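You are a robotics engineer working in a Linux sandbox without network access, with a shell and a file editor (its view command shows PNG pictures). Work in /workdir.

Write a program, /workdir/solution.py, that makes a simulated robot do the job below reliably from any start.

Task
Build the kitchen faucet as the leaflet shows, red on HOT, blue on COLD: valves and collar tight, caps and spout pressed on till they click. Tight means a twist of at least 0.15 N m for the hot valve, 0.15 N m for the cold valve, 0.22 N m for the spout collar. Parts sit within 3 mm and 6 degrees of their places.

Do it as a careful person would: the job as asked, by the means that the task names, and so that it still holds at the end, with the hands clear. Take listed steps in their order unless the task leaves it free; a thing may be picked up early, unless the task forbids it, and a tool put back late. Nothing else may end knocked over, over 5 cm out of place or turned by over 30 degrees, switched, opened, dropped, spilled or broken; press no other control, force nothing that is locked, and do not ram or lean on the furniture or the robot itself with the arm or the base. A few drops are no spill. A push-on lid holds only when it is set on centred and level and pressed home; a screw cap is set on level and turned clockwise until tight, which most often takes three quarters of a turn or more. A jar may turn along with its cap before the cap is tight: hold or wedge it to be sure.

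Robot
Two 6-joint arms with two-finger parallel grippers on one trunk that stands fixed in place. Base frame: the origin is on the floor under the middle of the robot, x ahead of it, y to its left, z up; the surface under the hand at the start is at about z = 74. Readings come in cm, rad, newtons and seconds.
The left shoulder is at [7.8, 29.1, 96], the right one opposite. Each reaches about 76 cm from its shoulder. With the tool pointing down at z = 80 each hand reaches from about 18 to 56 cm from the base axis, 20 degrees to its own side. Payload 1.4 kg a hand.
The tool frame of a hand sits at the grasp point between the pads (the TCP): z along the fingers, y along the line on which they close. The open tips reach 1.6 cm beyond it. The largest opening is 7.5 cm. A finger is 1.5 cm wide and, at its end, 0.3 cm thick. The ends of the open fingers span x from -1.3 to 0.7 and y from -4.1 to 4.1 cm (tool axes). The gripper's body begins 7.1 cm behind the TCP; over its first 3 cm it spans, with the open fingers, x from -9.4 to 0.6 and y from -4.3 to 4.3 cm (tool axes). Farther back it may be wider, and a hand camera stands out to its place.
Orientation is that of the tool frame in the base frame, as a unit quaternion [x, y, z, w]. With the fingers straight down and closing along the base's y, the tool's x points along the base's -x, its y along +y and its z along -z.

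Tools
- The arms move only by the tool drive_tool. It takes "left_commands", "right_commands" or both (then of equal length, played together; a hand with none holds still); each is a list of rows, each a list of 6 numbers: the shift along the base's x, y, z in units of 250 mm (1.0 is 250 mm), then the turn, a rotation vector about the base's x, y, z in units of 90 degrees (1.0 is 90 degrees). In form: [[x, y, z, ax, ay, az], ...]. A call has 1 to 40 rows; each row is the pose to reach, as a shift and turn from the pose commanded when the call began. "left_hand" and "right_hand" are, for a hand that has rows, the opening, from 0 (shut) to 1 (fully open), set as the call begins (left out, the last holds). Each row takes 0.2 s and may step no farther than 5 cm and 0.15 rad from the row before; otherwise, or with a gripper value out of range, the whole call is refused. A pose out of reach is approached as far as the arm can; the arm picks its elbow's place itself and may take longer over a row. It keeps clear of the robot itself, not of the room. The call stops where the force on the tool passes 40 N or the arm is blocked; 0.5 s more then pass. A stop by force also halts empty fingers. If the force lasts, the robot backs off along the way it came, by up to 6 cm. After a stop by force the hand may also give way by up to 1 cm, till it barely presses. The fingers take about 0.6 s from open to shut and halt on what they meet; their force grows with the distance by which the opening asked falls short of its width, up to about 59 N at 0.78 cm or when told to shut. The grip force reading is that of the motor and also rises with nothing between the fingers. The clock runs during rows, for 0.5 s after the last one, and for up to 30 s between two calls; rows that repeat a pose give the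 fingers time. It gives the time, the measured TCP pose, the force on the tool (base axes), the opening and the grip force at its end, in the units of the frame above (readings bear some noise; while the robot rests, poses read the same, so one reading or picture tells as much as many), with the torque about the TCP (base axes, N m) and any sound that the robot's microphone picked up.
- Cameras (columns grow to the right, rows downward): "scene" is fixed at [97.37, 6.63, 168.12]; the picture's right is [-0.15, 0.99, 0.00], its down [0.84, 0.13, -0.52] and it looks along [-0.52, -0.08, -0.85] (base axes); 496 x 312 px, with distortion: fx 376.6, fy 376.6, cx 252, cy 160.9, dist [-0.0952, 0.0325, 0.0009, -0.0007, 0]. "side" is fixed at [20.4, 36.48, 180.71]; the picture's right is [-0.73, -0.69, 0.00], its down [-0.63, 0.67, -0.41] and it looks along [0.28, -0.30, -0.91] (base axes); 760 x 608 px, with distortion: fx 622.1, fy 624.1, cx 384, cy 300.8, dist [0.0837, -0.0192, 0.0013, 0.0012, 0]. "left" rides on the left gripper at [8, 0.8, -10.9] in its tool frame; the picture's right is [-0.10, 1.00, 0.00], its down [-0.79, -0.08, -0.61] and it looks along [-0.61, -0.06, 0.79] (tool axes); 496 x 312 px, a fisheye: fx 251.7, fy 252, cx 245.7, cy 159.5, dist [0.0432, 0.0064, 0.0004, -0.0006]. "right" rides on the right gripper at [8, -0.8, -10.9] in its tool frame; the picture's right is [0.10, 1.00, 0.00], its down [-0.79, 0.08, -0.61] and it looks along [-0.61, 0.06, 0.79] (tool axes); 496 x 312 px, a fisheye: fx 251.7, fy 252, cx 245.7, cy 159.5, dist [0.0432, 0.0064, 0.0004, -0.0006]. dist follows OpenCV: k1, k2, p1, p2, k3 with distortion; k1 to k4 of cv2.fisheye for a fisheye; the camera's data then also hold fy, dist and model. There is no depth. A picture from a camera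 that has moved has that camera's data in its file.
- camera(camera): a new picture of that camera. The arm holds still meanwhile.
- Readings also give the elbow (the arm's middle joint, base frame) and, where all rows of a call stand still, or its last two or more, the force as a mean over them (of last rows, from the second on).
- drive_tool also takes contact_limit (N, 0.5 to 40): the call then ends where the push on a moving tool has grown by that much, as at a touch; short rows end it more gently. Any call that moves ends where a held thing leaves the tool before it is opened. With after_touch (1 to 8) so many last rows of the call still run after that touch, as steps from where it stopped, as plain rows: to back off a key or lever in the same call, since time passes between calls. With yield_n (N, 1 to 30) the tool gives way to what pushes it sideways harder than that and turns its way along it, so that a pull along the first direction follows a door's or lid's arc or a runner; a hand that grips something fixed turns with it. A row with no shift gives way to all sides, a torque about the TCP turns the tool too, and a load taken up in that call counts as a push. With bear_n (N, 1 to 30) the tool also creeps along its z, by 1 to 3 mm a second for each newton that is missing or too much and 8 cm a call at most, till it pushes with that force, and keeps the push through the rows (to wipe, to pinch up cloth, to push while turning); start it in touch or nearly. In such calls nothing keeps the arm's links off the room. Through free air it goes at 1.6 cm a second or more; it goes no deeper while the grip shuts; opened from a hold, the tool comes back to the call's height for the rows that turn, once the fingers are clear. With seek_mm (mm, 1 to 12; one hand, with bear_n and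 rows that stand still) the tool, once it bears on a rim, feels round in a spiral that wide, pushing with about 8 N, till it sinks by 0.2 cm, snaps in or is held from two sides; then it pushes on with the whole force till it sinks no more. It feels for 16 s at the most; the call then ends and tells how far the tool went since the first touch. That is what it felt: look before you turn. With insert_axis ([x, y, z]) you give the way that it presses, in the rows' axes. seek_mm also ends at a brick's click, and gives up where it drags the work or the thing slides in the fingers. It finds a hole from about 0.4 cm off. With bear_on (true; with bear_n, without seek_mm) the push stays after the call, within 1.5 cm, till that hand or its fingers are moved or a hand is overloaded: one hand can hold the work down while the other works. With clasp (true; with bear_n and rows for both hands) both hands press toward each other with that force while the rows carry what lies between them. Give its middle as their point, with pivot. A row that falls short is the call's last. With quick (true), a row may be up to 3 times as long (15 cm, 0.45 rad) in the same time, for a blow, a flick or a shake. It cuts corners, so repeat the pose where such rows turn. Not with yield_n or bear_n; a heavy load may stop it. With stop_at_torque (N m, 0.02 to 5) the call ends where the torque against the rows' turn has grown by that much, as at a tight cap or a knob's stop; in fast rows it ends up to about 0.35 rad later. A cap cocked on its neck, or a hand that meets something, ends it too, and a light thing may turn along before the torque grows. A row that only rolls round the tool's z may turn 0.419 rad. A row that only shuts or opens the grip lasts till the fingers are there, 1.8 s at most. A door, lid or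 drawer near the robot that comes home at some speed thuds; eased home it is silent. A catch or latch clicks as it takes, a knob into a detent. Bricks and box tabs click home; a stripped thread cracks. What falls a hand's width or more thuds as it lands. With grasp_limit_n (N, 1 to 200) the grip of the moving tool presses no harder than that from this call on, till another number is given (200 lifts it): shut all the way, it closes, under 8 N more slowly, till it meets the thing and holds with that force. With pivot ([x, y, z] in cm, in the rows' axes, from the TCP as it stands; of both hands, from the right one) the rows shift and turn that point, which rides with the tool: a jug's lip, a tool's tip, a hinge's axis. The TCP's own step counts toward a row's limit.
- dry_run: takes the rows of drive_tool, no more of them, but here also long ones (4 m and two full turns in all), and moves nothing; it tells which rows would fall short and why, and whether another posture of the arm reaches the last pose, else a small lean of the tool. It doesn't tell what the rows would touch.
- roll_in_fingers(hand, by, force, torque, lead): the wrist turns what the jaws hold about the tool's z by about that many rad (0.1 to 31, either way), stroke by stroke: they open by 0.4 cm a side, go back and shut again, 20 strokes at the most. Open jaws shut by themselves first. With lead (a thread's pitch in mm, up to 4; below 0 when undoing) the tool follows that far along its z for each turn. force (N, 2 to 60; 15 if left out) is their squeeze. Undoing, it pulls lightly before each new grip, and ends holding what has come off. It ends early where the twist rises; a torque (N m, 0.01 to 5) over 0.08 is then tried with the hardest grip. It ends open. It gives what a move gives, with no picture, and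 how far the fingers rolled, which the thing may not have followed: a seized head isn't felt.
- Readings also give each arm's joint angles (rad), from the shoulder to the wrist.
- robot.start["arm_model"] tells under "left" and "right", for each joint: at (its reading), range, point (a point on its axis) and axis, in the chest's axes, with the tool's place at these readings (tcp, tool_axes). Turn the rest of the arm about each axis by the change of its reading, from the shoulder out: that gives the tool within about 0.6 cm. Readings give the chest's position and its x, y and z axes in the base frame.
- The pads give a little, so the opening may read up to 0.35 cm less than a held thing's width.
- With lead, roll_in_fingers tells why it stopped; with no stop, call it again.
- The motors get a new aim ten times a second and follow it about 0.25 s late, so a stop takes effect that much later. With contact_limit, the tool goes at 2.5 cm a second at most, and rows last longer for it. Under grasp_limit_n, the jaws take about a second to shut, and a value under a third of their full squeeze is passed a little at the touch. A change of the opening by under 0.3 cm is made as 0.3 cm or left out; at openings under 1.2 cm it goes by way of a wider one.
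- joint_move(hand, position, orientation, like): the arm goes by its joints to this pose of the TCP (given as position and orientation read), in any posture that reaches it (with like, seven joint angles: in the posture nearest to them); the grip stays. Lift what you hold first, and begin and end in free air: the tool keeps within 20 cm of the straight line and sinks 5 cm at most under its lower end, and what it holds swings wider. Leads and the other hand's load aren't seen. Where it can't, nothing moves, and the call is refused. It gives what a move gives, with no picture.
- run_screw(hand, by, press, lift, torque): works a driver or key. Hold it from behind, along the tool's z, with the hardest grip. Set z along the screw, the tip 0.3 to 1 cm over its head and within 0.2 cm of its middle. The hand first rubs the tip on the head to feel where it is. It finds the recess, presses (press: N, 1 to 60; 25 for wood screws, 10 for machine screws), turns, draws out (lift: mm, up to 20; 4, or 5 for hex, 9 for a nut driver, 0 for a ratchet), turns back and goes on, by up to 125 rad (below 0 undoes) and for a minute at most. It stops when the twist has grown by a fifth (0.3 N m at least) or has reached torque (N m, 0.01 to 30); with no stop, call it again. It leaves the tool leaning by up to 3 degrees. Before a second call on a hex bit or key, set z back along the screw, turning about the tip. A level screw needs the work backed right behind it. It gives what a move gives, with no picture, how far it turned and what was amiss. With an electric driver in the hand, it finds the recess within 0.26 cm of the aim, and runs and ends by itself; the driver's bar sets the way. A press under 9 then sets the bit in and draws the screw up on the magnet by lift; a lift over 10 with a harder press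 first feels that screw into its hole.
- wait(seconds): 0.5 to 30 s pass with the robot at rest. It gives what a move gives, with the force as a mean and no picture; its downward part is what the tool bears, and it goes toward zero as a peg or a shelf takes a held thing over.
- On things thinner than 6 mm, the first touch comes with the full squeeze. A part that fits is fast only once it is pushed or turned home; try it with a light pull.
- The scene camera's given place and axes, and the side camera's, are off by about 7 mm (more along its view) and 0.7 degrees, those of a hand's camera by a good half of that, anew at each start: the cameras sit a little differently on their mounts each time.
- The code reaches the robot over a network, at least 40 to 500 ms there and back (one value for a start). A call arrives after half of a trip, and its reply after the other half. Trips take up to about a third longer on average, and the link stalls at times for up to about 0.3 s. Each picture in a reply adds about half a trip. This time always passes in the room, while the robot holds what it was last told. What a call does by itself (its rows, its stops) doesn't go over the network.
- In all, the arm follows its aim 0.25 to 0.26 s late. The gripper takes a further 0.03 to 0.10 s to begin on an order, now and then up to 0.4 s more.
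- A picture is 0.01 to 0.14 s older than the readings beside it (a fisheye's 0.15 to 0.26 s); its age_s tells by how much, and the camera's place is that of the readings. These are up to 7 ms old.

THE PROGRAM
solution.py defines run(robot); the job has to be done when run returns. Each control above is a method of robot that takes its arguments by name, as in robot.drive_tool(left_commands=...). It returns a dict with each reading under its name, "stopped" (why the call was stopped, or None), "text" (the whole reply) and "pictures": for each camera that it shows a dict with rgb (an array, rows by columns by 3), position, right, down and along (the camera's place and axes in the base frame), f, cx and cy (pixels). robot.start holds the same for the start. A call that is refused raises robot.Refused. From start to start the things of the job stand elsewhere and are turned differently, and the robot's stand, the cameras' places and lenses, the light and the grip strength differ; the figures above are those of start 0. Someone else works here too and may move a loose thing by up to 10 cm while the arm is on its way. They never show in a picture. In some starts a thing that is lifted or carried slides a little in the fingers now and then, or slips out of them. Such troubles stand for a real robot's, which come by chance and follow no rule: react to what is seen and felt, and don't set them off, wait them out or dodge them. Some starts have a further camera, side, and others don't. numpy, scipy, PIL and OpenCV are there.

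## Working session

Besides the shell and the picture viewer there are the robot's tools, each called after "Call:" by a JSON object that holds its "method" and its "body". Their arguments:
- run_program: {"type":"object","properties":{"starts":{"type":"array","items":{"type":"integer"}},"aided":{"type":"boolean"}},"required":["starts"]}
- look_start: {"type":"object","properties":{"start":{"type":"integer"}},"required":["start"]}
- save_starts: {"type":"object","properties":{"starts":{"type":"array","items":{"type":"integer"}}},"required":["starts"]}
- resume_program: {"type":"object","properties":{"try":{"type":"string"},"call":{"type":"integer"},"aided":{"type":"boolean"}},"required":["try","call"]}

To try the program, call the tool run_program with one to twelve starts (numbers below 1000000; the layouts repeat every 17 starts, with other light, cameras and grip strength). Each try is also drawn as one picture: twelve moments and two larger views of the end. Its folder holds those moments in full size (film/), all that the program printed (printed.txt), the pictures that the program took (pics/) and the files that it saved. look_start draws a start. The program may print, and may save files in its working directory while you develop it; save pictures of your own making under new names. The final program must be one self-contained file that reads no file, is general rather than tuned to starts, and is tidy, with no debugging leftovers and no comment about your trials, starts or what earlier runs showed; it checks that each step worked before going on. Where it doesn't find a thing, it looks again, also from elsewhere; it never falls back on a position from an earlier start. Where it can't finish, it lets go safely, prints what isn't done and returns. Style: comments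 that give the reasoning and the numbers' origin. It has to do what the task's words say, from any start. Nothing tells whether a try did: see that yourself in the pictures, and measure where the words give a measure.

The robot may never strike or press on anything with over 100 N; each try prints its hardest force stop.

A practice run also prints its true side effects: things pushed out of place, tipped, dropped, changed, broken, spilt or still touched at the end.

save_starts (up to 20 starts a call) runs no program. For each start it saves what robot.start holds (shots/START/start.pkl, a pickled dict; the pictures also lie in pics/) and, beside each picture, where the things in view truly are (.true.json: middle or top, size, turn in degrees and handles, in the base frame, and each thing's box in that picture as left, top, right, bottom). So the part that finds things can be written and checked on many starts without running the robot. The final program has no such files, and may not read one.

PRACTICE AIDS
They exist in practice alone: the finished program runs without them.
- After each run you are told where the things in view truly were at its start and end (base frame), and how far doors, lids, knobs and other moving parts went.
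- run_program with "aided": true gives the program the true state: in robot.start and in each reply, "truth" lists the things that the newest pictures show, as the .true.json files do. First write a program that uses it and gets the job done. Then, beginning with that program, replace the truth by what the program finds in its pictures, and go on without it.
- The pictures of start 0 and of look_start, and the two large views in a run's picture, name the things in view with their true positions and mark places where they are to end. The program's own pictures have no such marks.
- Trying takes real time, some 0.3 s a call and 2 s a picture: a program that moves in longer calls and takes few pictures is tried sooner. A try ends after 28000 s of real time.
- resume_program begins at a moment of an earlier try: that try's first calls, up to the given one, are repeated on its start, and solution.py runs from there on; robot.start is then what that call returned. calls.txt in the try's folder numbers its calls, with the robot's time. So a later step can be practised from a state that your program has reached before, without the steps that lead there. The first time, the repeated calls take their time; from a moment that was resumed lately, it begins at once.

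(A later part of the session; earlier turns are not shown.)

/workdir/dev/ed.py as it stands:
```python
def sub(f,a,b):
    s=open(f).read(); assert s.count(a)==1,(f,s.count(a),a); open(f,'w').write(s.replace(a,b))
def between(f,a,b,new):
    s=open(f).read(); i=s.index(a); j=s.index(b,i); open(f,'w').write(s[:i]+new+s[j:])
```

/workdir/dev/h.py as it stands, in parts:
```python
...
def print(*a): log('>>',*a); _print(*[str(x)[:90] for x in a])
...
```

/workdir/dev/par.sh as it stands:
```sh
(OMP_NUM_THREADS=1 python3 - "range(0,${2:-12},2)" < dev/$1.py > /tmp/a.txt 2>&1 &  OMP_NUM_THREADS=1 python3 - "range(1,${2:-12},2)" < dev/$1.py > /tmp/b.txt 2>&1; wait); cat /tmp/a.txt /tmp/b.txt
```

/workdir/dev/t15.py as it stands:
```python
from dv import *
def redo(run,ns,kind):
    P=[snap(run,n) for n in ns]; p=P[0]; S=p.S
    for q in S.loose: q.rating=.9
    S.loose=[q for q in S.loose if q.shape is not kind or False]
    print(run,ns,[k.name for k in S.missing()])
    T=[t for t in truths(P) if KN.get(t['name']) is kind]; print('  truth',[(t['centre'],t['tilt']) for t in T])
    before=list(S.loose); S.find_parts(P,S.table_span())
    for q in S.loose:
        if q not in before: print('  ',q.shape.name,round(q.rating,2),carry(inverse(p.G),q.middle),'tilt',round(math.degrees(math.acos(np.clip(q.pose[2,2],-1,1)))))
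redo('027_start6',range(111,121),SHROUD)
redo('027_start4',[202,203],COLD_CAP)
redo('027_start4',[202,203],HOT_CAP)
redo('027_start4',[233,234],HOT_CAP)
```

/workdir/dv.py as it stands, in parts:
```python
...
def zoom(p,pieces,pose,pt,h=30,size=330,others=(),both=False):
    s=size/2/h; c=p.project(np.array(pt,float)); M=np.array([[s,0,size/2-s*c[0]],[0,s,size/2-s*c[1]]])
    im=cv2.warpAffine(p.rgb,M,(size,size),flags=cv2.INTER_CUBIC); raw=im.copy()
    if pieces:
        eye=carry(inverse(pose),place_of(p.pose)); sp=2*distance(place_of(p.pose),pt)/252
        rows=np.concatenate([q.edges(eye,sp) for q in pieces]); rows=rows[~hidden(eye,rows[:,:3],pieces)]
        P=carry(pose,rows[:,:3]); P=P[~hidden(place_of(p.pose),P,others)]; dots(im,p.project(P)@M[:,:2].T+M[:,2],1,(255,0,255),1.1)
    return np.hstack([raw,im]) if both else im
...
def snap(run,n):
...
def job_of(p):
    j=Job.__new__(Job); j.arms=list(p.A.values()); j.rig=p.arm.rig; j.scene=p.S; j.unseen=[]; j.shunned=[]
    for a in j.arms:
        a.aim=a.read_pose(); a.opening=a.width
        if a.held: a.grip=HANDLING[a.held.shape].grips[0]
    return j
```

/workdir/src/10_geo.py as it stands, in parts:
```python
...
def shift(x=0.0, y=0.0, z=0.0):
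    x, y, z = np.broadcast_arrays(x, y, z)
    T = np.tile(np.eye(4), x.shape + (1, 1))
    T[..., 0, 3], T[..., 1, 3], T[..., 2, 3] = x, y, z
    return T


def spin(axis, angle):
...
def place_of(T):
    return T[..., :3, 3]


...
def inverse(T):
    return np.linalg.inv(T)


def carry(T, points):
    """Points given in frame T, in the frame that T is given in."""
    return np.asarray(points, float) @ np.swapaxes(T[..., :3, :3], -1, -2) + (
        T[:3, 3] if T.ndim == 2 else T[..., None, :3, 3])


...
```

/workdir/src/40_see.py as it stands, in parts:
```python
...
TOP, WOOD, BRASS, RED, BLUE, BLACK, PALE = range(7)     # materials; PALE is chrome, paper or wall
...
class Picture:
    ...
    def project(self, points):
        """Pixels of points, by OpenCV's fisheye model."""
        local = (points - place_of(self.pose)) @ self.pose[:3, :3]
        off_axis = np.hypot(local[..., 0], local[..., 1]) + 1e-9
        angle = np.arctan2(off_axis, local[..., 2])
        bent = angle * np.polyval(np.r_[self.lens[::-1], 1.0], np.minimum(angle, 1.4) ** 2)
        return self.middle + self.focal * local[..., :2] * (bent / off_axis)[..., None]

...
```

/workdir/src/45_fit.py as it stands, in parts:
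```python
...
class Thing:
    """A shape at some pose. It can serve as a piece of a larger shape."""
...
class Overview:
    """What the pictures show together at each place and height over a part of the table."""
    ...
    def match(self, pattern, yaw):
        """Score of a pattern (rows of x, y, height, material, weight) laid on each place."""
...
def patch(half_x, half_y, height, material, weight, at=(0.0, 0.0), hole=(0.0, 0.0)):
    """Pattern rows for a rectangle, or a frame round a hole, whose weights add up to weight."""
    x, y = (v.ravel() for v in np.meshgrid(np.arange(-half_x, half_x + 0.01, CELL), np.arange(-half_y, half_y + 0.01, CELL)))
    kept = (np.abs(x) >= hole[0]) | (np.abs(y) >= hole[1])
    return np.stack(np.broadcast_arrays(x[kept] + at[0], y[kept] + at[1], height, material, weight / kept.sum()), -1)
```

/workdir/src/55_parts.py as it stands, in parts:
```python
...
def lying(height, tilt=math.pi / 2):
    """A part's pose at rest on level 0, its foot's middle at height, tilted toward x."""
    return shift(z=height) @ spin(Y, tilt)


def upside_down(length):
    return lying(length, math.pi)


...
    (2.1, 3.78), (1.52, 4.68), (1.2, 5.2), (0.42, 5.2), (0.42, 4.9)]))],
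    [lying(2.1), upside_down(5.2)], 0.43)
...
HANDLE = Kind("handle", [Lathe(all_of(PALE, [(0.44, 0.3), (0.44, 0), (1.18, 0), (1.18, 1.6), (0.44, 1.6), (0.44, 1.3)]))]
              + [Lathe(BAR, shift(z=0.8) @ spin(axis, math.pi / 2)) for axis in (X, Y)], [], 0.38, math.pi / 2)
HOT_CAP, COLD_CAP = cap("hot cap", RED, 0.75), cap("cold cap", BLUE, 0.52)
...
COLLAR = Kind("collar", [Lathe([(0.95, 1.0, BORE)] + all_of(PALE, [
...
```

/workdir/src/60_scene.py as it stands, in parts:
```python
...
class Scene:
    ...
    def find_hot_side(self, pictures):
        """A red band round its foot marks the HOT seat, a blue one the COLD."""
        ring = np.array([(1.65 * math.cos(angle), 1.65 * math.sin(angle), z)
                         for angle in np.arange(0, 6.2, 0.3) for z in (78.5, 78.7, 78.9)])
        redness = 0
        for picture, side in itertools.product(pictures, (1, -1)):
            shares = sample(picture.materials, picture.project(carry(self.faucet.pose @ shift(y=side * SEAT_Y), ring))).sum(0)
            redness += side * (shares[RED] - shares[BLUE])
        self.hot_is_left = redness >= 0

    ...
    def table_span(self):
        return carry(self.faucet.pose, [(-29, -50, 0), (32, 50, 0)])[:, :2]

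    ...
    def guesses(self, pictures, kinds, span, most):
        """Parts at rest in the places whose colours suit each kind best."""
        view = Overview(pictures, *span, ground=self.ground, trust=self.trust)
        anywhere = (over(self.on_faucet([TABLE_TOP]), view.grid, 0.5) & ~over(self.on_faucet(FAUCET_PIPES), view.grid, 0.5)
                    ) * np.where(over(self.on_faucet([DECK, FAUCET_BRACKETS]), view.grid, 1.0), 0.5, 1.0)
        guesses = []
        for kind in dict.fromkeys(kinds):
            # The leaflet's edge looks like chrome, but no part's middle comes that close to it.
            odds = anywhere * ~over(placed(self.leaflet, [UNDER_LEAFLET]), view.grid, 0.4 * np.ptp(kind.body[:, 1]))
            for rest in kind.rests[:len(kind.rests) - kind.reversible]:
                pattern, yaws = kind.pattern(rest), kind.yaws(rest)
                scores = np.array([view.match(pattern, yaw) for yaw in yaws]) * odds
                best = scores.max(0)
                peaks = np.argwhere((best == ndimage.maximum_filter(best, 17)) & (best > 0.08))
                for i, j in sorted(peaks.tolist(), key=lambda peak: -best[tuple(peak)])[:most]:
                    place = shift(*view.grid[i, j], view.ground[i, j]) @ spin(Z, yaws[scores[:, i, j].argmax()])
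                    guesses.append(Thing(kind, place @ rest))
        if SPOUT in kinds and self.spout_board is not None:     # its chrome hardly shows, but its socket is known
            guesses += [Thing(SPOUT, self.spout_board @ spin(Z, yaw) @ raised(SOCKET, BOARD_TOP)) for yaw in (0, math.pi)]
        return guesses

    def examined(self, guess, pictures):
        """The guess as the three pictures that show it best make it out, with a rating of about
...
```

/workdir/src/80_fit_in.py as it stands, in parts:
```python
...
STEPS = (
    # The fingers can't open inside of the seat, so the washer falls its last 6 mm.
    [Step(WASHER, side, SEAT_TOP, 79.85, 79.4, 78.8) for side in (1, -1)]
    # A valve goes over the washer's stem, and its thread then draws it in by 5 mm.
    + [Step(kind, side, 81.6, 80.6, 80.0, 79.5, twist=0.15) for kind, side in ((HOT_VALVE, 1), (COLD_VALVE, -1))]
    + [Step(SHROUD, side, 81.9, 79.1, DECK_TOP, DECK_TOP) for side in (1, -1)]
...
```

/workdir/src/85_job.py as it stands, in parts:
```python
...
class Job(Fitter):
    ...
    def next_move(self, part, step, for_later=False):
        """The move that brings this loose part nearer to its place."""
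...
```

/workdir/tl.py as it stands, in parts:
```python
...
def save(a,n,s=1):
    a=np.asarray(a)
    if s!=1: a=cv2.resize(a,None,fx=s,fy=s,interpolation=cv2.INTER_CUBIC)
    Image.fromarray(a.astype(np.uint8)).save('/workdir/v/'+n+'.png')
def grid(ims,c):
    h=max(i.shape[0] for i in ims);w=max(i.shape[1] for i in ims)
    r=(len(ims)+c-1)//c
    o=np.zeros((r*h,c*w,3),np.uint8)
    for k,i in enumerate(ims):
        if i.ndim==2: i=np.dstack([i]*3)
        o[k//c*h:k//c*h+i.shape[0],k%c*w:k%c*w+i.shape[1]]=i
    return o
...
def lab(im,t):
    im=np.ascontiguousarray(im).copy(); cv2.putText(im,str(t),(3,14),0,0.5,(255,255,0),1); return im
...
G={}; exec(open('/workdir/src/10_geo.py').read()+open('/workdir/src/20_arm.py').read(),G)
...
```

```bash
cd /workdir && python3 - <<'E'
from dv import *
P=[snap('027_start6',n) for n in range(111,121)]
S=P[0].S; G=P[0].G
pose=G@shift(41.7,-1.1,76.6)@spin(X,math.pi)@shift(*-SHROUD.middle)
print(SHROUD.middle,len(SHROUD.rests),[np.round(r[:3,2:],2).T.tolist() for r in SHROUD.rests])
ims=[]
for p in P:
    m=carry(pose,SHROUD.middle); uv=p.project(m)
    if 0<uv[0]<496 and 0<uv[1]<312: ims.append(lab(zoom(p,SHROUD.pieces,pose,m,h=45,size=270,both=True),str(p.n)))
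save(grid(ims,2),'s')
for q in S.loose: q.rating=.9
g=S.guesses(P,[SHROUD],S.table_span(),6)
for q in g:
    e=S.examined(q,P); print(carry(inverse(G),q.middle),round(q.pose[2,2],1),'->',carry(inverse(G),e.middle),round(e.pose[2,2],1),round(e.rating,2))
e=S.examined(Thing(SHROUD,pose),P); print(e.rating,e.pose[2,2],[(f.picture.n,f.support,f.count) for f in e.fits])
E
cat src/55_parts.py
```

```text
[-0.  -0.   2.6] 3 [[[0.0, 0.0, 1.0], [0.0, 0.0, 0.0]], [[1.0, 0.0, 0.0], [-2.6, 0.0, 2.1]], [[0.0, 0.0, -1.0], [-0.0, 0.0, 5.2]]]
[34.59 24.31 76.6 ] 1.0 -> [34.6  24.04 76.54] 1.0 0.4
[64.41 11.49 76.6 ] 1.0 -> [64.41 11.49 76.6 ] 1.0 0.0
[25.88 17.76 76.6 ] 1.0 -> [25.88 17.76 76.6 ] 1.0 0.0
[36.2   5.57 76.6 ] 1.0 -> [36.2   5.57 76.6 ] 1.0 0.0
[83.52 34.85 76.6 ] 1.0 -> [83.52 34.85 76.6 ] 1.0 0.0
[34.97 44.31 76.6 ] 1.0 -> [34.97 44.31 76.6 ] 1.0 0.0
[34.31 29.06 76.1 ] 0.0 -> [34.34 29.59 76.16] -0.0 0.44
[36.43  7.82 76.1 ] 0.0 -> [36.43  7.82 76.1 ] 0.0 0.0
[25.54 -9.24 76.1 ] 0.0 -> [25.54 -9.24 76.1 ] 0.0 0.0
[25.61 20.51 76.1 ] 0.0 -> [25.61 20.51 76.1 ] 0.0 0.0
[33.51 -5.45 76.1 ] 0.0 -> [33.51 -5.45 76.1 ] 0.0 0.0
[25.65 13.76 76.1 ] 0.0 -> [25.65 13.76 76.1 ] 0.0 0.0
1.5841012037588487 -0.9999999999999999 [(111, np.float64(0.730314707666638), 129), (116, np.float64(0.7486409777975445), 127), (119, np.float64(0.5940095526812375), 132)]


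# ------------------------------------------------------------------ the loose parts

# A part's frame has its origin in the middle of its foot and its z upward, as it is built in.
# Its shape (cm) was measured in close pictures.

def lying(height, tilt=math.pi / 2):
    """A part's pose at rest on level 0, its foot's middle at height, tilted toward x."""
    return shift(z=height) @ spin(Y, tilt)


def upside_down(length):
    return lying(length, math.pi)


PATTERN_HEIGHTS = np.array([0.25, 0.45, 1.1, 2.0, 3.0, 4.5])


class Kind(Shape):
    """One kind of part. It can rest standing or in the given poses, and looks the same after a
    turn by period about its axis. Edge fits of it usually find that share of its edges."""

    def __init__(self, name, pieces, rests, usual, period=0.0):
        self.name, self.usual, self.period = name, usual, period
        axis = np.arange(-14, 4, 0.2)
        points = np.stack(np.meshgrid(axis, axis[axis > -4], np.arange(0.1, 18, 0.2)), -1).reshape(-1, 3)
        self.body = points[np.any([piece.contains(points) for piece in pieces], axis=0)]
        middle = (self.body.min(0) + self.body.max(0)) / 2
        super().__init__(pieces, middle, np.linalg.norm(self.body - middle, axis=1).max())
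        self.rests = [shift(*-carry(rest, self.middle)[:2]) @ rest for rest in [np.eye(4)] + rests]
        self.reversible = any(rest[2, 2] < -0.99 for rest in rests)      # its ends are easily mistaken

    def pattern(self, rest):
        """Pattern rows for the part at rest: its colours inside of it, and not in a rim round it."""
        axis = np.arange(-round(self.size + 1.5), round(self.size + 1.5) + 0.1, CELL)
        heights = PATTERN_HEIGHTS[PATTERN_HEIGHTS < carry(rest, self.body)[:, 2].max()]
        grid = np.stack(np.meshgrid(axis, axis, heights, indexing="ij"), -1)
        local, material = carry(inverse(rest), grid), np.full(grid.shape[:3], -1)
        for piece in self.pieces:
            inside = piece.contains(local)
            material[inside] = piece.material_at(local[inside])
        away = ndimage.distance_transform_edt((material < 0).all(-1), CELL)
        rim = grid[(away > 0.4) & (away < 1.3)].reshape(-1, 3)
        material[material == MIRROR] = -1 if abs(rest[2, 2]) > 0.9 else PALE
        materials, counts = np.unique(material[(material >= 0) & (material != BORE)], return_counts=True)
        rows = []
        for each, share in zip(materials, np.sqrt(counts) / np.sqrt(counts).sum()):
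            mine = grid[material == each]
            for points, weight in ((mine, share), (rim[np.isin(rim[:, 2], mine[:, 2])], -share)):
                rows.append(np.c_[points, np.tile([each, weight / len(points)], (len(points), 1))])
        return np.concatenate(rows)

    def yaws(self, rest):
        """The turns about the vertical that make a difference in this rest."""
        upright = abs(rest[2, 2]) > 0.99
        return np.arange(0, max(self.period if upright else 2 * math.pi, 0.1) - 0.01, math.radians(15))


def all_of(material, corners):
    return [(r, z, material) for r, z in corners]


def valve(name, colour):
    corners = np.arange(6) * math.pi / 3 + math.pi / 6
    return Kind(name, [
        Lathe(all_of(BRASS, [(0, 0), (0.82, 0), (0.82, 0.77)])),
        Prism(1.5 * np.c_[np.cos(corners), np.sin(corners)], 0.77, 2.32, BRASS),
        Lathe([(0.97, 2.32, BRASS), (0.97, 2.7, colour)] + all_of(BRASS, [
            (0.97, 3.4), (0.82, 3.7), (0.35, 3.7), (0.35, 6.7), (0, 6.7)]))], [lying(1.3)], 0.5, math.pi / 3)


def cap(name, colour, usual):
    outline = [(0.4, 0.9, BORE)] + all_of(colour, [(0.4, 0), (0.97, 0), (0.97, 1.17), (0, 1.5)])
    return Kind(name, [Lathe(outline)], [lying(0.97), upside_down(1.5)], usual)


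WASHER = Kind("washer", [Lathe(all_of(BLACK, [(0, 0), (0.92, 0)]) + all_of(BRASS, [
    (0.92, 0.38), (0.92, 0.52), (0.27, 0.52), (0.27, 2.8), (0, 2.8)]))], [lying(1.03, math.radians(106))], 0.55)
# Of a washer in its dark seat only the stem shows, and not by its colour.
WASHER_STEM = Shape([Lathe(all_of(PALE, [(0.27, 0.52), (0.27, 2.8), (0, 2.8)]))], WASHER.middle, WASHER.size)
HOT_VALVE, COLD_VALVE = valve("hot valve", RED), valve("cold valve", BLUE)
SHROUD = Kind("shroud", [Lathe([(1.75, 1.0, BORE)] + all_of(MIRROR, [(1.75, 0), (2.1, 0)]) + all_of(PALE, [
    (2.1, 3.78), (1.52, 4.68), (1.2, 5.2), (0.42, 5.2), (0.42, 4.9)]))],
    [lying(2.1), upside_down(5.2)], 0.43)
BALL = [(0.38, 2.06), (0.62, 2.38), (0.62, 2.78), (0.3, 3.0), (0, 3.0)]
BAR = all_of(PALE, [(r, -z) for r, z in BALL[::-1]] + BALL)
HANDLE = Kind("handle", [Lathe(all_of(PALE, [(0.44, 0.3), (0.44, 0), (1.18, 0), (1.18, 1.6), (0.44, 1.6), (0.44, 1.3)]))]
              + [Lathe(BAR, shift(z=0.8) @ spin(axis, math.pi / 2)) for axis in (X, Y)], [], 0.38, math.pi / 2)
HOT_CAP, COLD_CAP = cap("hot cap", RED, 0.75), cap("cold cap", BLUE, 0.52)
SEAL = Kind("seal", [Lathe(all_of(BLACK, [(1.07, 0.25), (1.07, 0), (1.7, 0), (1.7, 0.5), (1.07, 0.5), (1.07, 0.25)]))], [], 0.6)
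COLLAR = Kind("collar", [Lathe([(0.95, 1.0, BORE)] + all_of(PALE, [
    (0.95, 0), (1.6, 0), (1.7, 0.07), (1.7, 1.58), (1.62, 1.65), (1.62, 2.53), (1.62, 4.73), (1.55, 4.8)])
    + [(0.96, 4.8, BORE), (0.96, 3.8)])], [lying(1.7), upside_down(4.8)], 0.38)
ARC_HEIGHT, ARC_RADIUS = 10.7, 5.5
SPOUT = Kind("spout", [
    Lathe([(0, 0, BRASS), (0.75, 0, BRASS), (0.75, 0.4, BLACK), (0.75, 0.9, BRASS)] + all_of(PALE, [
        (0.75, 2.2), (1.1, 2.2), (1.1, 3.0), (0.9, 3.0), (0.9, ARC_HEIGHT)])),
    Bend((-ARC_RADIUS, 0, ARC_HEIGHT), ARC_RADIUS, 0.9),
    Lathe(all_of(PALE, [(0, 8.7), (1.1, 8.7), (1.1, 10.2), (0.9, 10.2), (0.9, ARC_HEIGHT)]), shift(-2 * ARC_RADIUS))],
    [shift(z=1.0) @ spin(X, side * math.pi / 2) for side in (-1, 1)], 0.4, 2 * math.pi)
PARTS = [WASHER, WASHER, HOT_VALVE, COLD_VALVE, SHROUD, SHROUD, HANDLE, HANDLE, HOT_CAP, COLD_CAP, SEAL, COLLAR, SPOUT]
```

View /workdir/v/s.png

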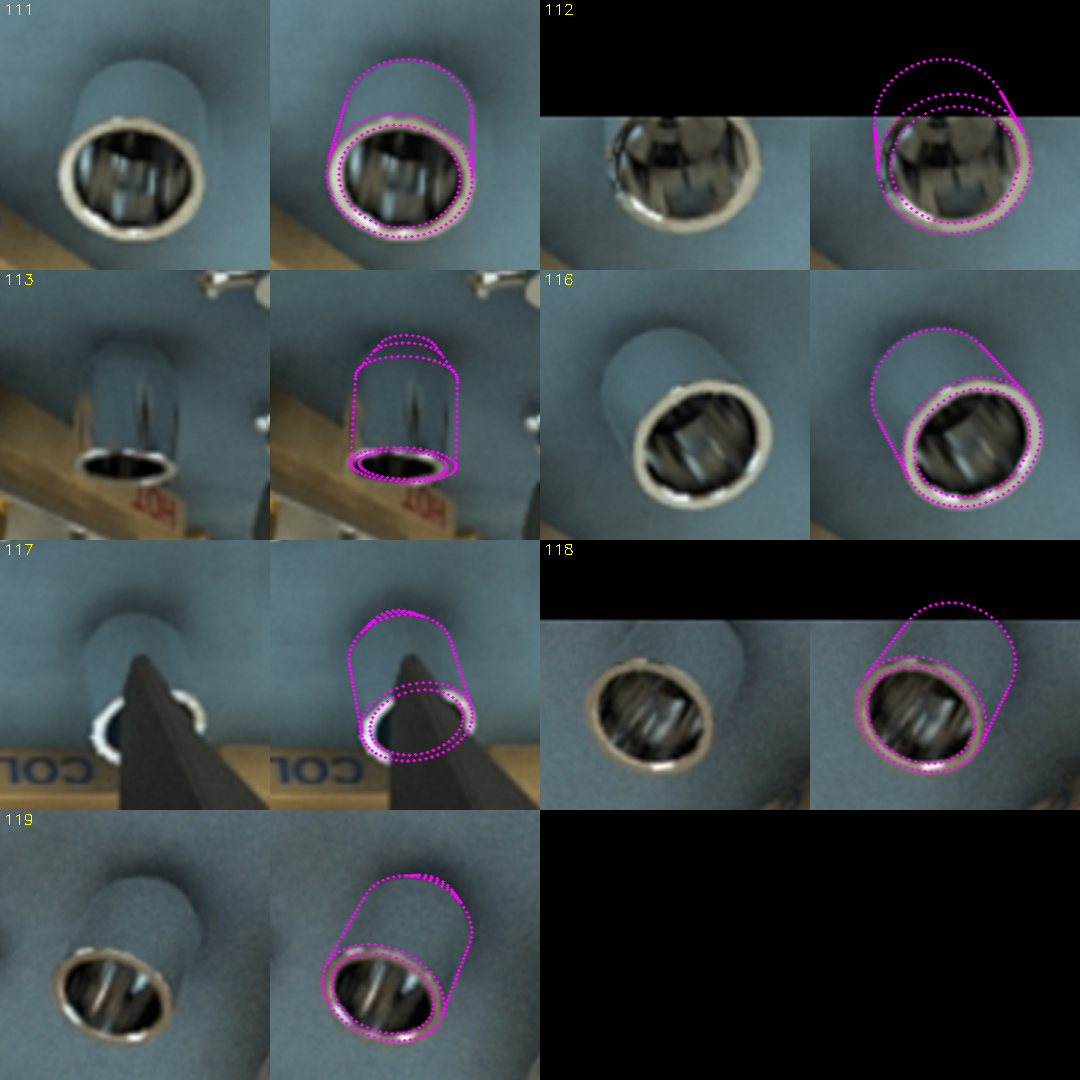

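```bash
cd /workdir && cat src/40_see.py; sed -n 1,83p src/50_faucet.py | grep -n "class Overview" -A45
```

```text
# ------------------------------------------------------------------ pictures

CAMERA_PITCH = math.radians(37.6)    # the hand cameras look this far off the fingers' direction
TOP, WOOD, BRASS, RED, BLUE, BLACK, PALE = range(7)     # materials; PALE is chrome, paper or wall


def ramp(x, low, high):
    return np.clip((x - low) / (high - low), 0, 1)


def sample(image, pixels):
    """The image's values at these pixels; 0 outside of it. Bytes stand for shares from 0 to 1."""
    shape = pixels.shape[:-1] + image.shape[2:]
    if not pixels.size:
        return np.zeros(shape, np.float32)
    grid = pixels.astype(np.float32).reshape(-1, pixels.shape[-2], 2)
    values = cv2.remap(image, grid[..., 0], grid[..., 1], cv2.INTER_LINEAR).reshape(shape)
    return values / np.float32(255) if image.dtype == np.uint8 else values


class Picture:
    """A picture of a hand camera, with where that camera was."""

    def __init__(self, arm, data):
        self.arm, self.opening, self.read_tool = arm, arm.width, arm.read_pose()
        self.rgb = np.asarray(data["rgb"])
        self.focal, self.middle = np.array([data["f"], data["fy"]]), np.array([data["cx"], data["cy"]])
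        self.lens = np.asarray(data["dist"], float)
        self.reckon()

    @property
    def smooth(self):
        return cv2.GaussianBlur(self.rgb.astype(np.float32), (0, 0), 0.6)

    def reckon(self):
        """Work out the camera's pose from the arm's readings; play is how good that is (cm)."""
        self.put(self.arm.to_true(self.read_tool) @ self.arm.mount, 0.12)
        self.free, self.plain = self.hand_masks()

    def put(self, pose, play):
        self.pose, self.play, self.tool = pose, play, pose @ inverse(self.arm.mount)
        self.own_hand = [Fingers(self.opening, self.tool)]

    def project(self, points):
        """Pixels of points, by OpenCV's fisheye model."""
        local = (points - place_of(self.pose)) @ self.pose[:3, :3]
        off_axis = np.hypot(local[..., 0], local[..., 1]) + 1e-9
        angle = np.arctan2(off_axis, local[..., 2])
        bent = angle * np.polyval(np.r_[self.lens[::-1], 1.0], np.minimum(angle, 1.4) ** 2)
        return self.middle + self.focal * local[..., :2] * (bent / off_axis)[..., None]

    def hand_masks(self):
        """Two masks: 0 where the hand's own fingers and body are, and 0 where their edges are."""
        free, plain = np.full((2,) + self.rgb.shape[:2], 255, np.uint8)
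        body = [(FINGER_NEAR_EDGE, y, -6.0) for y in np.linspace(-7, 7, 8)] + [(6, 7, -9), (6, -7, -9)]
        outlines = [np.round(self.project(carry(self.tool, piece))).astype(np.int32)
                    for piece in [body] + Fingers(self.opening).outlines]
        for outline in outlines:
            cv2.fillPoly(free, [outline], 0.0)
        cv2.polylines(cv2.fillPoly(plain, outlines[:1], 0.0), outlines, False, 0.0)
        return [cv2.erode(mask, np.ones((size, size)), borderValue=0) for mask, size in ((free, 5), (plain, 3))]

    def materials(self):
        """How much each pixel looks like each material.

        Ratios of the colour channels don't change in shadows, and taken against those of the
        blue table they don't change with the camera's colour cast either."""
        logs = np.log(self.smooth + 4)
        warm = logs[..., 0] - logs[..., 2]
        green = logs[..., 1] - (logs[..., 0] + logs[..., 2]) / 2
        light = logs.mean(2)
        seen = self.free > 0
        table = seen & (warm < np.percentile(warm[seen], 3) + 0.15)
        warm, green, light = (c - np.median(c[table]) for c in (warm, green, light))
        coloured = ramp(warm, 0.5, 0.9)
        brass = ramp(green, 0.1, 0.25) * coloured
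        red = ramp(-green, 0.2, 0.45) * ramp(warm, 0.3, 0.7)
        blue = ramp(-warm, 0.25, 0.55)
        black = ramp(-light, 0.6, 1.1) * (1 - np.maximum(coloured, blue))
        top = (1 - ramp(np.abs(warm), 0.1, 0.25)) * (1 - black) * (1 - ramp(light, 0.35, 0.6))
        wood = coloured * (1 - np.maximum(brass, red))
        pale = ramp(1 - top - black - blue - cv2.dilate(coloured, np.ones((3, 3))), 0, 1) * ramp(light, -0.5, -0.1)
        return (255 * np.dstack([top, wood, brass, red, blue, black, pale])).astype(np.uint8)


def viewpoint(arm, target, azimuth, slant, away):
    """Tool poses whose camera sees target from that side, slant off the vertical and away cm off.

    The target comes into the picture's upper part, which the fingers leave free."""
    tool = pointing(azimuth, slant - CAMERA_PITCH + 0.38)
    camera = target - away * pointing(azimuth, slant)[..., :3, 2]
    return shift(*np.moveaxis(camera - place_of(tool @ arm.mount), -1, 0)) @ tool
```

```bash
cd /workdir && grep -n "class Overview" -A42 src/*.py | cut -d- -f3- | cut -c1-170; grep -n "BORE" src/45_fit.py
```

```text
src/45_fit.py:321:class Overview:
    """What the pictures show together at each place and height over a part of the table."""

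    def __init__(self, pictures, low, high, cell=CELL, ground=None, trust=lambda eye, points: 1.0):
        """Heights count from ground(places) if that is given, else from the floor.
        trust(eye, points) tells how much a picture from there says about these points."""
        self.pictures, self.trust, self.cell, self.layers = pictures, trust, cell, {}
        self.grid = np.stack(np.meshgrid(*[np.arange(a, b, cell) for a, b in zip(low, high)], indexing="ij"), -1)
        self.ground = ground(self.grid) if ground else np.zeros(self.grid.shape[:2])

    def layer(self, height):
        """Each material's share at this height, near pictures counting most; 0 where none shows it."""
        if height not in self.layers:
            points = np.dstack([self.grid, self.ground + height])
            total, weights = np.zeros(points.shape[:2] + (PALE + 1,), np.float32), np.full(points.shape[:2], 0.03)
            for picture in self.pictures:
                # Weights change slowly, so every fourth cell will do for them.
                eye, few = place_of(picture.pose), points[2::4, 2::4]
                coarse = (30 / np.linalg.norm(few - eye, axis=-1)) ** 3 * sample(np.full_like(picture.free, 255), picture.project(few))
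                coarse[coarse <= 0.1] = 0
                coarse[coarse > 0.1] *= self.trust(eye, few[coarse > 0.1])
                weight = cv2.resize(coarse, points.shape[1::-1])
                seen = weight > 0.02
                pixels = np.full(points.shape[:2] + (2,), -9.0)
                pixels[seen] = picture.project(points[seen])
                weight = (weight * sample(picture.free, pixels)).astype(np.float32)
                total += sample(picture.materials, pixels) * weight[..., None]
                weights += weight
            self.layers[height] = (total / weights[..., None]).astype(np.float32)
        return self.layers[height]

    def match(self, pattern, yaw):
        """Score of a pattern (rows of x, y, height, material, weight) laid on each place."""
        cells = np.round(pattern[:, :2] @ spin(Z, yaw)[:2, :2].T / self.cell).astype(int)
        reach, score = np.abs(cells).max(), 0
        for height, material in np.unique(pattern[:, 2:4], axis=0):
            mine = (pattern[:, 2] == height) & (pattern[:, 3] == material)
            kernel = np.zeros((2 * reach + 1,) * 2, np.float32)
            np.add.at(kernel, tuple((cells[mine] + reach).T), pattern[mine, 4])
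            layer = np.ascontiguousarray(self.layer(height)[..., int(material)])
            score = score + cv2.filter2D(layer, -1, kernel, borderType=cv2.BORDER_CONSTANT)
        return score

5:BORE, MIRROR = 7, 8      # two more: the dark inside of a hole, and chrome that shows the table when upright
13:    if BORE in (inner, outer) or BLACK in (inner, outer):
14:        return np.full(3, (outer in (BORE, BLACK)) - float(inner in (BORE, BLACK))) / math.sqrt(3)
65:            if normal[0] > 0.05 and abs(cosine) < 0.98 and material != BORE:
80:                behind = BORE if BORE in (earlier, material) else TOP
```

```bash
cd /workdir && grep -n "def patch" -A10 src/*.py | cut -c1-170; python3 - <<'E'
from dv import *
P=[snap('027_start6',n) for n in range(111,121)]
S=P[0].S; G=P[0].G
def ring(inner,outer,height,material,weight):
    rows=patch(outer,outer,height,material,1.0); r=np.hypot(*rows[:,:2].T); rows=rows[(r>=inner)&(r<outer)]; rows[:,4]=weight/len(rows); return rows
M=np.concatenate([ring(0,1.6,5.2,BLACK,.5),ring(1.7,2.15,5.2,PALE,.5),ring(2.5,3.4,5.2,BLACK,-.5),ring(2.5,3.4,5.2,PALE,-.5)])
for PP in (P,P[:1],P[5:7],P[7:9]):
    view=Overview(PP,*S.table_span(),ground=S.ground,trust=S.trust)
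    best=view.match(M,0.); peaks=np.argwhere((best==ndimage.maximum_filter(best,17))&(best>.05))
    print([(np.round(carry(inverse(G),[*view.grid[i,j],0])[:2],1).tolist(),round(float(best[i,j]),2)) for i,j in sorted(peaks.tolist(),key=lambda p:-best[tuple(p)])[:5]])
E
```

```text
src/45_fit.py:371:def patch(half_x, half_y, height, material, weight, at=(0.0, 0.0), hole=(0.0, 0.0)):
src/45_fit.py-372-    """Pattern rows for a rectangle, or a frame round a hole, whose weights add up to weight."""
src/45_fit.py-373-    x, y = (v.ravel() for v in np.meshgrid(np.arange(-half_x, half_x + 0.01, CELL), np.arange(-half_y, half_y + 0.01, CELL)))
src/45_fit.py-374-    kept = (np.abs(x) >= hole[0]) | (np.abs(y) >= hole[1])
src/45_fit.py-375-    return np.stack(np.broadcast_arrays(x[kept] + at[0], y[kept] + at[1], height, material, weight / kept.sum()), -1)
[([41.7, -0.9], 0.53), ([27.1, -17.2], 0.32), ([34.8, 23.3], 0.3), ([68.4, 9.8], 0.18), ([50.7, -0.6], 0.17)]
[([41.7, -0.9], 0.6), ([34.3, 23.3], 0.39), ([64.8, -10.3], 0.2), ([34.5, 4.6], 0.19), ([50.0, -9.1], 0.17)]
[([41.7, -0.9], 0.59), ([27.1, -17.0], 0.4), ([50.5, -3.1], 0.25), ([73.6, -14.5], 0.23), ([72.6, -23.0], 0.23)]
[([41.7, -1.1], 0.58), ([31.3, -12.5], 0.28), ([50.6, 15.2], 0.23), ([50.7, 11.7], 0.21), ([65.1, 25.5], 0.2)]
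```

```bash
cd /workdir && python3 - <<'E'
exec(open('dev/ed.py').read())
sub('src/55_parts.py','''      # its ends are easily mistaken
''','''      # its ends are easily mistaken
        self.patterns = [(rest, self.pattern(rest)) for rest in self.rests if rest[2, 2] > -0.99]
''')
sub('src/55_parts.py','''    [lying(2.1), upside_down(5.2)], 0.43)
''','''    [lying(2.1), upside_down(5.2)], 0.43)
# Other parts have the same colours on their heads; a shroud then shows a pale rim round a dark bore.
SHROUD.patterns.append((SHROUD.rests[-1], np.concatenate([
    ring(0, 1.6, 5.2, BLACK, 0.5), ring(1.7, 2.15, 5.2, PALE, 0.5), ring(2.5, 3.4, 5.2, BLACK, -0.5), ring(2.5, 3.4, 5.2, PALE, -0.5)])))
''')
open('src/45_fit.py','a').write('''

def ring(inner, outer, height, material, weight):
    """Pattern rows for a ring, whose weights add up to weight."""
    rows = patch(outer, outer, height, material, 1.0)
    radii = np.hypot(rows[:, 0], rows[:, 1])
    rows = rows[(inner <= radii) & (radii < outer)]
    rows[:, 4] = weight / len(rows)
    return rows
''')
sub('src/60_scene.py','''            for rest in kind.rests[:len(kind.rests) - kind.reversible]:
                pattern, yaws = kind.pattern(rest), kind.yaws(rest)
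''','''            for rest, pattern in kind.patterns:
                yaws = kind.yaws(rest)
''')
E
grep -n "ring" src/*.py | grep -v "during\|string\|spring\|bring\|steering\|covering" | cut -c1-120; python3 - < dev/t15.py
```

```text
src/45_fit.py:378:def ring(inner, outer, height, material, weight):
src/45_fit.py:379:    """Pattern rows for a ring, whose weights add up to weight."""
src/55_parts.py:89:    ring(0, 1.6, 5.2, BLACK, 0.5), ring(1.7, 2.15, 5.2, PALE, 0.5), ring(2.5, 3.4, 5.2, BLACK, -0.5),
src/60_scene.py:82:        ring = np.array([(1.65 * math.cos(angle), 1.65 * math.sin(angle), z)
src/60_scene.py:86:            shares = sample(picture.materials, picture.project(carry(self.faucet.pose @ shift(y=side 
src/65_grips.py:178:                # Held at a neighbouring tilt, the part is let go leaning and drops into its rest.
src/80_fit_in.py:60:    # -------------------------------------------------------------- measuring at the faucet
src/80_fit_in.py:70:        """Bring the other hand to where it sees the place of the arm's part from the side, if it ca
src/80_fit_in.py:107:        """Bring the held part to just over its place, measuring till that changes nothing much."""
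027_start6 range(111, 121) ['shroud']
  truth [([53.5, 15.2, 81.0], 0), ([41.7, -1.1, 76.6], 180)]
   shroud 1.59 [41.69 -1.06 76.61] tilt 180
027_start4 [202, 203] ['cold cap']
  truth [([20.2, 7.6, 74.8], 0)]
027_start4 [202, 203] ['hot cap']
  truth [([60.3, 26.1, 75.0], 87)]
   hot cap 0.6 [60.16 26.24 74.99] tilt 90
027_start4 [233, 234] ['hot cap']
  truth [([31.1, 14.1, 74.8], 180)]
   hot cap 1.03 [31.23 14.02 74.83] tilt 180
```

```bash
cd /workdir && cat dev/p3.py | head -30; cat src/30_plan.py
```

```text
from dv import *
for i in eval(sys.argv[1]):
    S,A=true_scene(i); line=f'{i} ({len(S.loose)}): '
    for part in S.loose:
        kind=part.shape; out=[]
        for built in (0,1):
            n=PARTS.index(kind); others=[q for q in S.loose if q is not part and (not built or PARTS.index(q.shape)>=n)]
            B=[Thing(k,S.faucet.pose@shift(0,s*SEAT_Y,z)) for k,z in ((HOT_VALVE,79.5),(SHROUD,78.4),(HANDLE,83.6)) for s in(1,-1) if built and PARTS.index(k)<n]
            fixed=S.fixtures()+solids_of(others+B)+TRUNK+S.on_faucet([TABLE_TOP])
            pl=Planner(kind,S,{a:fixed for a in A.values()},[])
            ends={w:[Move(0 if not b else np.inf) for b in pl.handling.barred[w[1]]] for w in pl.ways}
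            m=pl.best(part.pose,ends,(0.,) if upright(part.pose) else np.radians([0,15,-15,30,-30])); out.append(round(float(m.cost),1))
        if max(out)>3.5: line+=f"{kind.name} {part.middle[:2].round(1)-FAU[i]} {out} | "
    print(line)


# ------------------------------------------------------------------ keeping clear

class Solid:
    """A box, or a cylinder round its z, given by the pose of its middle and its half sizes."""

    def __init__(self, pose, half, is_round=False):
        self.pose, self.half, self.is_round = pose, np.array(half, float), is_round

    def beyond(self, points):
        """How far the points lie outside along each of its axes."""
        x, y, z = np.abs(self.pose[:3, :3].T @ points.reshape(-1, 3).T - (place_of(self.pose) @ self.pose[:3, :3])[:, None])
        x, y = (np.sqrt(x * x + y * y), 0 * y) if self.is_round else (x, y)
        return [(way - half).reshape(points.shape[:-1]) for way, half in zip((x, y, z), self.half)]

    def gap(self, points):
        x, y, z = self.beyond(points)
        return np.sqrt(sum(np.maximum(way, 0) ** 2 for way in (x, y, z))) + np.minimum(np.maximum(np.maximum(x, y), z), 0)

    def contains(self, points):
        x, y, z = self.beyond(points)
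        return (x < -0.05) & (y < -0.05) & (z < -0.05)

    def edges(self, eye, spacing):
        return np.zeros((0, 12))


def block(pose, half_x, half_y, low, high):
    return Solid(pose @ shift(z=(low + high) / 2), (half_x, half_y, (high - low) / 2))


def drum(pose, radius, low, high):
    return Solid(pose @ shift(z=(low + high) / 2), (radius, radius, (high - low) / 2), True)


def placed(pose, solids):
    """Copies of the solids, carried by pose; none if there is no pose."""
    return [] if pose is None else [Solid(pose @ solid.pose, solid.half, solid.is_round) for solid in solids]


# The shelf that the arms stand on, their shoulders and the mast between them, as the cameras
# show them, with the centimetre or two that the robot keeps away from them.
PLATFORM = block(shift(3.5), 13.6, 45.5, 78.7, 87.6)
TRUNK = [PLATFORM, drum(shift(-5.5), 6.0, 86.0, 200.0)] + [drum(shift(6.0, 30.0 * side), 6.0, 86.0, 104.0) for side in (-1, 1)]

# A finger is a triangular plate, as the hand's own camera shows it. Rows: tool z, x of its far
# edge, and how far its inner and its outer face lie beyond the pad (cm).
FINGER = np.array([[1.57, -0.41, 0.0, 0.27], [0.6, -1.26, 0.0, 0.45], [-0.45, -2.23, 0.04, 0.65],
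                   [-1.2, -2.93, 0.09, 0.79], [-2.7, -4.33, 0.2, 1.44], [-4.5, -7.5, 0.3, 2.22],
                   [-5.3, -10.0, 0.3, 2.42], [-6.2, -10.0, 0.3, 2.43]])
FINGER_NEAR_EDGE = 0.67
TIP = FINGER[0, 0]
TIPS = np.array([(FINGER[0, 1] + FINGER_NEAR_EDGE) / 2, 0.0, TIP])      # the middle between the fingers' ends


def hand_shape(side, opening):
    """The gripper as groups of balls (x, y, z, radius) in its tool frame: tips, fingers, body, camera."""
    rows = []
    for z, far, _, thick in FINGER:
        across = np.linspace(far, FINGER_NEAR_EDGE, 2 + int(-far / 1.6))
        rows.append([(x, sign * (opening / 2 + thick), z, 0) for x in across for sign in (-1, 1)]
                    + [(x, sign * opening / 2, z, 0) for x in across[[0, -1]] for sign in (-1, 1)])
    body = [(x, y, -8.3, 1.3) for x in np.linspace(-8.4, -0.6, 5) for y in (-3.1, -1, 1, 3.1)]
    motor = [(-4.4, 0, z, 3.0) for z in (-11, -14, -17, -20)]
    camera = [(x, 0.4 * side, -12, 0.6) for x in (0, 2, 4, 6)] + [(8.7, 0.8 * side, -11.8, 1.7)]
    return [np.array(group, float) for group in (rows[0], rows[1], sum(rows[2:5], []), sum(rows[5:], body), motor, camera)]


WRIST_BALLS = np.array([[3.0, 0, 0, 3.4], [6.0, 0, 0, 3.4], [4.0, 0, 4.0, 3.4], [0, 0, 7.4, 4.5]])
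FOREARM_BALLS = np.array([[0.0, 0, 0, 4.5]] + [[x, 0, 6.0, 3.5] for x in (6, 10, 14, 18, 22)])


def arm_solids(arm, tool):
    """An arm at this tool pose as an obstacle, with the 2 cm that the robot keeps between its arms."""
    side, q = arm.side, solve_joints(arm.side, tool)[0]
    links = [block(tool @ shift(-3.0), 6.0, 6.5, -7.0, 3.0), block(tool @ shift(0.5), 12.0, 6.3, -15.0, -5.0),
             drum(tool @ shift(-4.4), 5.0, -25.0, -7.0), block(wrist_link(side, q) @ shift(2.5), 9.0, 5.5, -5.5, 13.0),
             block(forearm_link(side, q) @ shift(11.0), 17.0, 5.5, -2.0, 11.5), block(upper_link(side, q), 6.5, 6.5, 0.0, UPPER_ARM)]
    return [Solid(link.pose, link.half + arm.rig.berth, link.is_round) for link in links]


def gaps(arm, poses, opening, solids, load=None):
    """Least distance, up to 3 cm, of the arm and its load (balls in the tool frame) to each solid, at each pose.

    The fingers' ends are meant to come close to things, so their distances count severalfold."""
    q = solve_joints(arm.side, poses)[0]
    groups = [(poses, balls, scale) for balls, scale in zip(hand_shape(arm.side, opening), (3.5, 2, 1, 1, 1, 1))]
    groups += [(wrist_link(arm.side, q), WRIST_BALLS, 1), (forearm_link(arm.side, q), FOREARM_BALLS, 1)]
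    groups += [] if load is None else [(poses, load, 1)]
    result = np.full((len(poses), len(solids)), 3.0)
    for frames, balls, scale in groups:
        middle = balls[:, :3].mean(0)
        size = (np.linalg.norm(balls[:, :3] - middle, axis=1) + balls[:, 3]).max()
        middles = carry(frames, [middle])[:, 0]
        for k, solid in enumerate(solids):
            near = solid.gap(middles) < size + 3 / scale
            if near.any():
                gap = (solid.gap(carry(frames[near], balls[:, :3])) - balls[:, 3]).min(1)
                result[near, k] = np.minimum(result[near, k], gap * scale)
    return result


def strain(arm, poses, opening, solids, margin=1.2):
    """What speaks against each pose: 0 if all is margin away, some units if tight, infinite if out of reach."""
    room = arm.room(poses)
    cost = np.full(room.shape, np.inf)
    able = room > 0.04
    gap = gaps(arm, poses[able], opening, solids)
    cost[able] = ((np.maximum(margin - gap, 0) ** 2).sum(1) + 20 * np.maximum(0.3 - gap, 0).sum(1)
                  + 10 * np.maximum(0.3 - room[able], 0) ** 2)
    return cost


def route(arm, start, goal, solids, load=None):
    """Poses from start to goal: up, across by the joints and down, as low as is clear.

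    Where that isn't enough the arm is drawn in as well. Also tells how much room is lacking (cm)."""
    def joints_at(T, height, reach):
        out = place_of(T)[:2] - arm_base(arm.side)[:2]
        inward = -unit(out) * max(0.0, np.linalg.norm(out) - reach)
        q = solve_joints(arm.side, shift(*inward, max(0.0, height - T[2, 3])) @ T)[0]
        return np.clip(q, *(JOINT_RANGE + [0.06, -0.06]).T + joint_errors(q, arm.errors))

    ends = solve_joints(arm.side, np.array([start, goal]))[0]
    best = None
    for reach, height in [(reach, height) for reach in (99, 40, 28) for height in (0, 85, 89, 93, 98, 104, 112)]:
        corners = [ends[0], joints_at(start, height, reach), joints_at(goal, height, reach), ends[1]]
        legs = [np.linspace(a, b, 2 + int(np.abs(b - a).max() / 0.04))[1:] for a, b in zip(corners, corners[1:])]
        poses = forward(arm.side, np.concatenate(legs))
        gap = gaps(arm, np.r_[poses, [start, goal]], arm.opening, solids, load)
        # The ends may be tight; the need for room grows with the distance from them.
        needs = [np.minimum(tight, 0.5) + 0.3 * (np.linalg.norm(place_of(poses) - place_of(T), axis=1)
                                                 + 10 * angle_between(T, poses))[:, None] for T, tight in zip((start, goal), gap[-2:])]
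        lack = (np.minimum(np.minimum(*needs), 2.2) - gap[:-2]).max()
        lack += 5 * max(0.0, (np.minimum(gap[-2:].min(0), 0.4) - gap[:-2]).max() - 0.2)      # a touch is worse still
        if best is None or lack < best[1] - 0.1:
            best = poses, lack
        if lack < 0.1:
            break
    return thinned(start, best[0]), best[1]


def thinned(start, poses):
    """Leave out poses while the steps stay under 3.4 cm and 0.135 rad, which one row can do."""
    kept, last = [], start
    for pose, following in zip(poses, poses[1:]):
        if distance(place_of(last), place_of(following)) > 3.4 or angle_between(last, following) > 0.135:
            kept.append(pose)
            last = pose
    return np.array(kept + [poses[-1]])
```

```bash
cd /workdir && sed -i 's/ring = np.array(\[(1.65/band = np.array([(1.65/; s/side \* SEAT_Y), ring))/side * SEAT_Y), band))/' src/60_scene.py && sh dev/par.sh p3 17; python3 - <<'E'
from dv import *
p=snap('027_start6',120); j=job_of(p); S=j.scene
for kind,z,flip in ((SHROUD,76.6,1),(HOT_CAP,74.75,1),(COLLAR,76.4,1),(HANDLE,74.8,1)):
    q=Thing(kind,p.G@shift(41.7,-1.1,z)@spin(X,math.pi)@shift(*-kind.middle)); S.loose.append(q)
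    step=[s for s in STEPS if s.kind is kind][-1]
    for k in range(4):
        t=time.time(); m=j.next_move(q,step)
        print(kind.name,m.arm and m.arm.name,round(m.cost,1),None if m.rest is None else (place_of(m.rest),round(m.rest[2,2],1)),round(time.time()-t,1))
        if m.rest is None: break
        q.pose=m.rest
    S.loose.remove(q)
E
```

```text
0 (13): handle [10.2  2.5] [27.3, 39.2] | 
2 (13): 
4 (13): 
6 (13): 
8 (13): 
10 (13): 
12 (13): 
14 (13): 
16 (13): 
1 (13): 
3 (13): 
5 (13): cold cap [  7.7 -12.9] [0.0, 11.3] | 
7 (13): 
9 (13): seal [11.1 -4.8] [inf, inf] | 
11 (13): seal [ 17.4 -34.3] [inf, inf] | 
13 (13): 
15 (13): 
shroud right 3.8 (array([36.21, 16.48, 76.1 ]), np.float64(0.0)) 2.1
shroud left 1.6 None 0.1
hot cap right 163.3 (array([37.55, 17.82, 74.97]), np.float64(0.0)) 2.2
hot cap left 2.1 None 0.1
collar left 4.5 (array([39.74, 20.02, 75.7 ]), np.float64(0.0)) 4.0
collar left 2.3 None 0.1
handle None inf None 1.0
```

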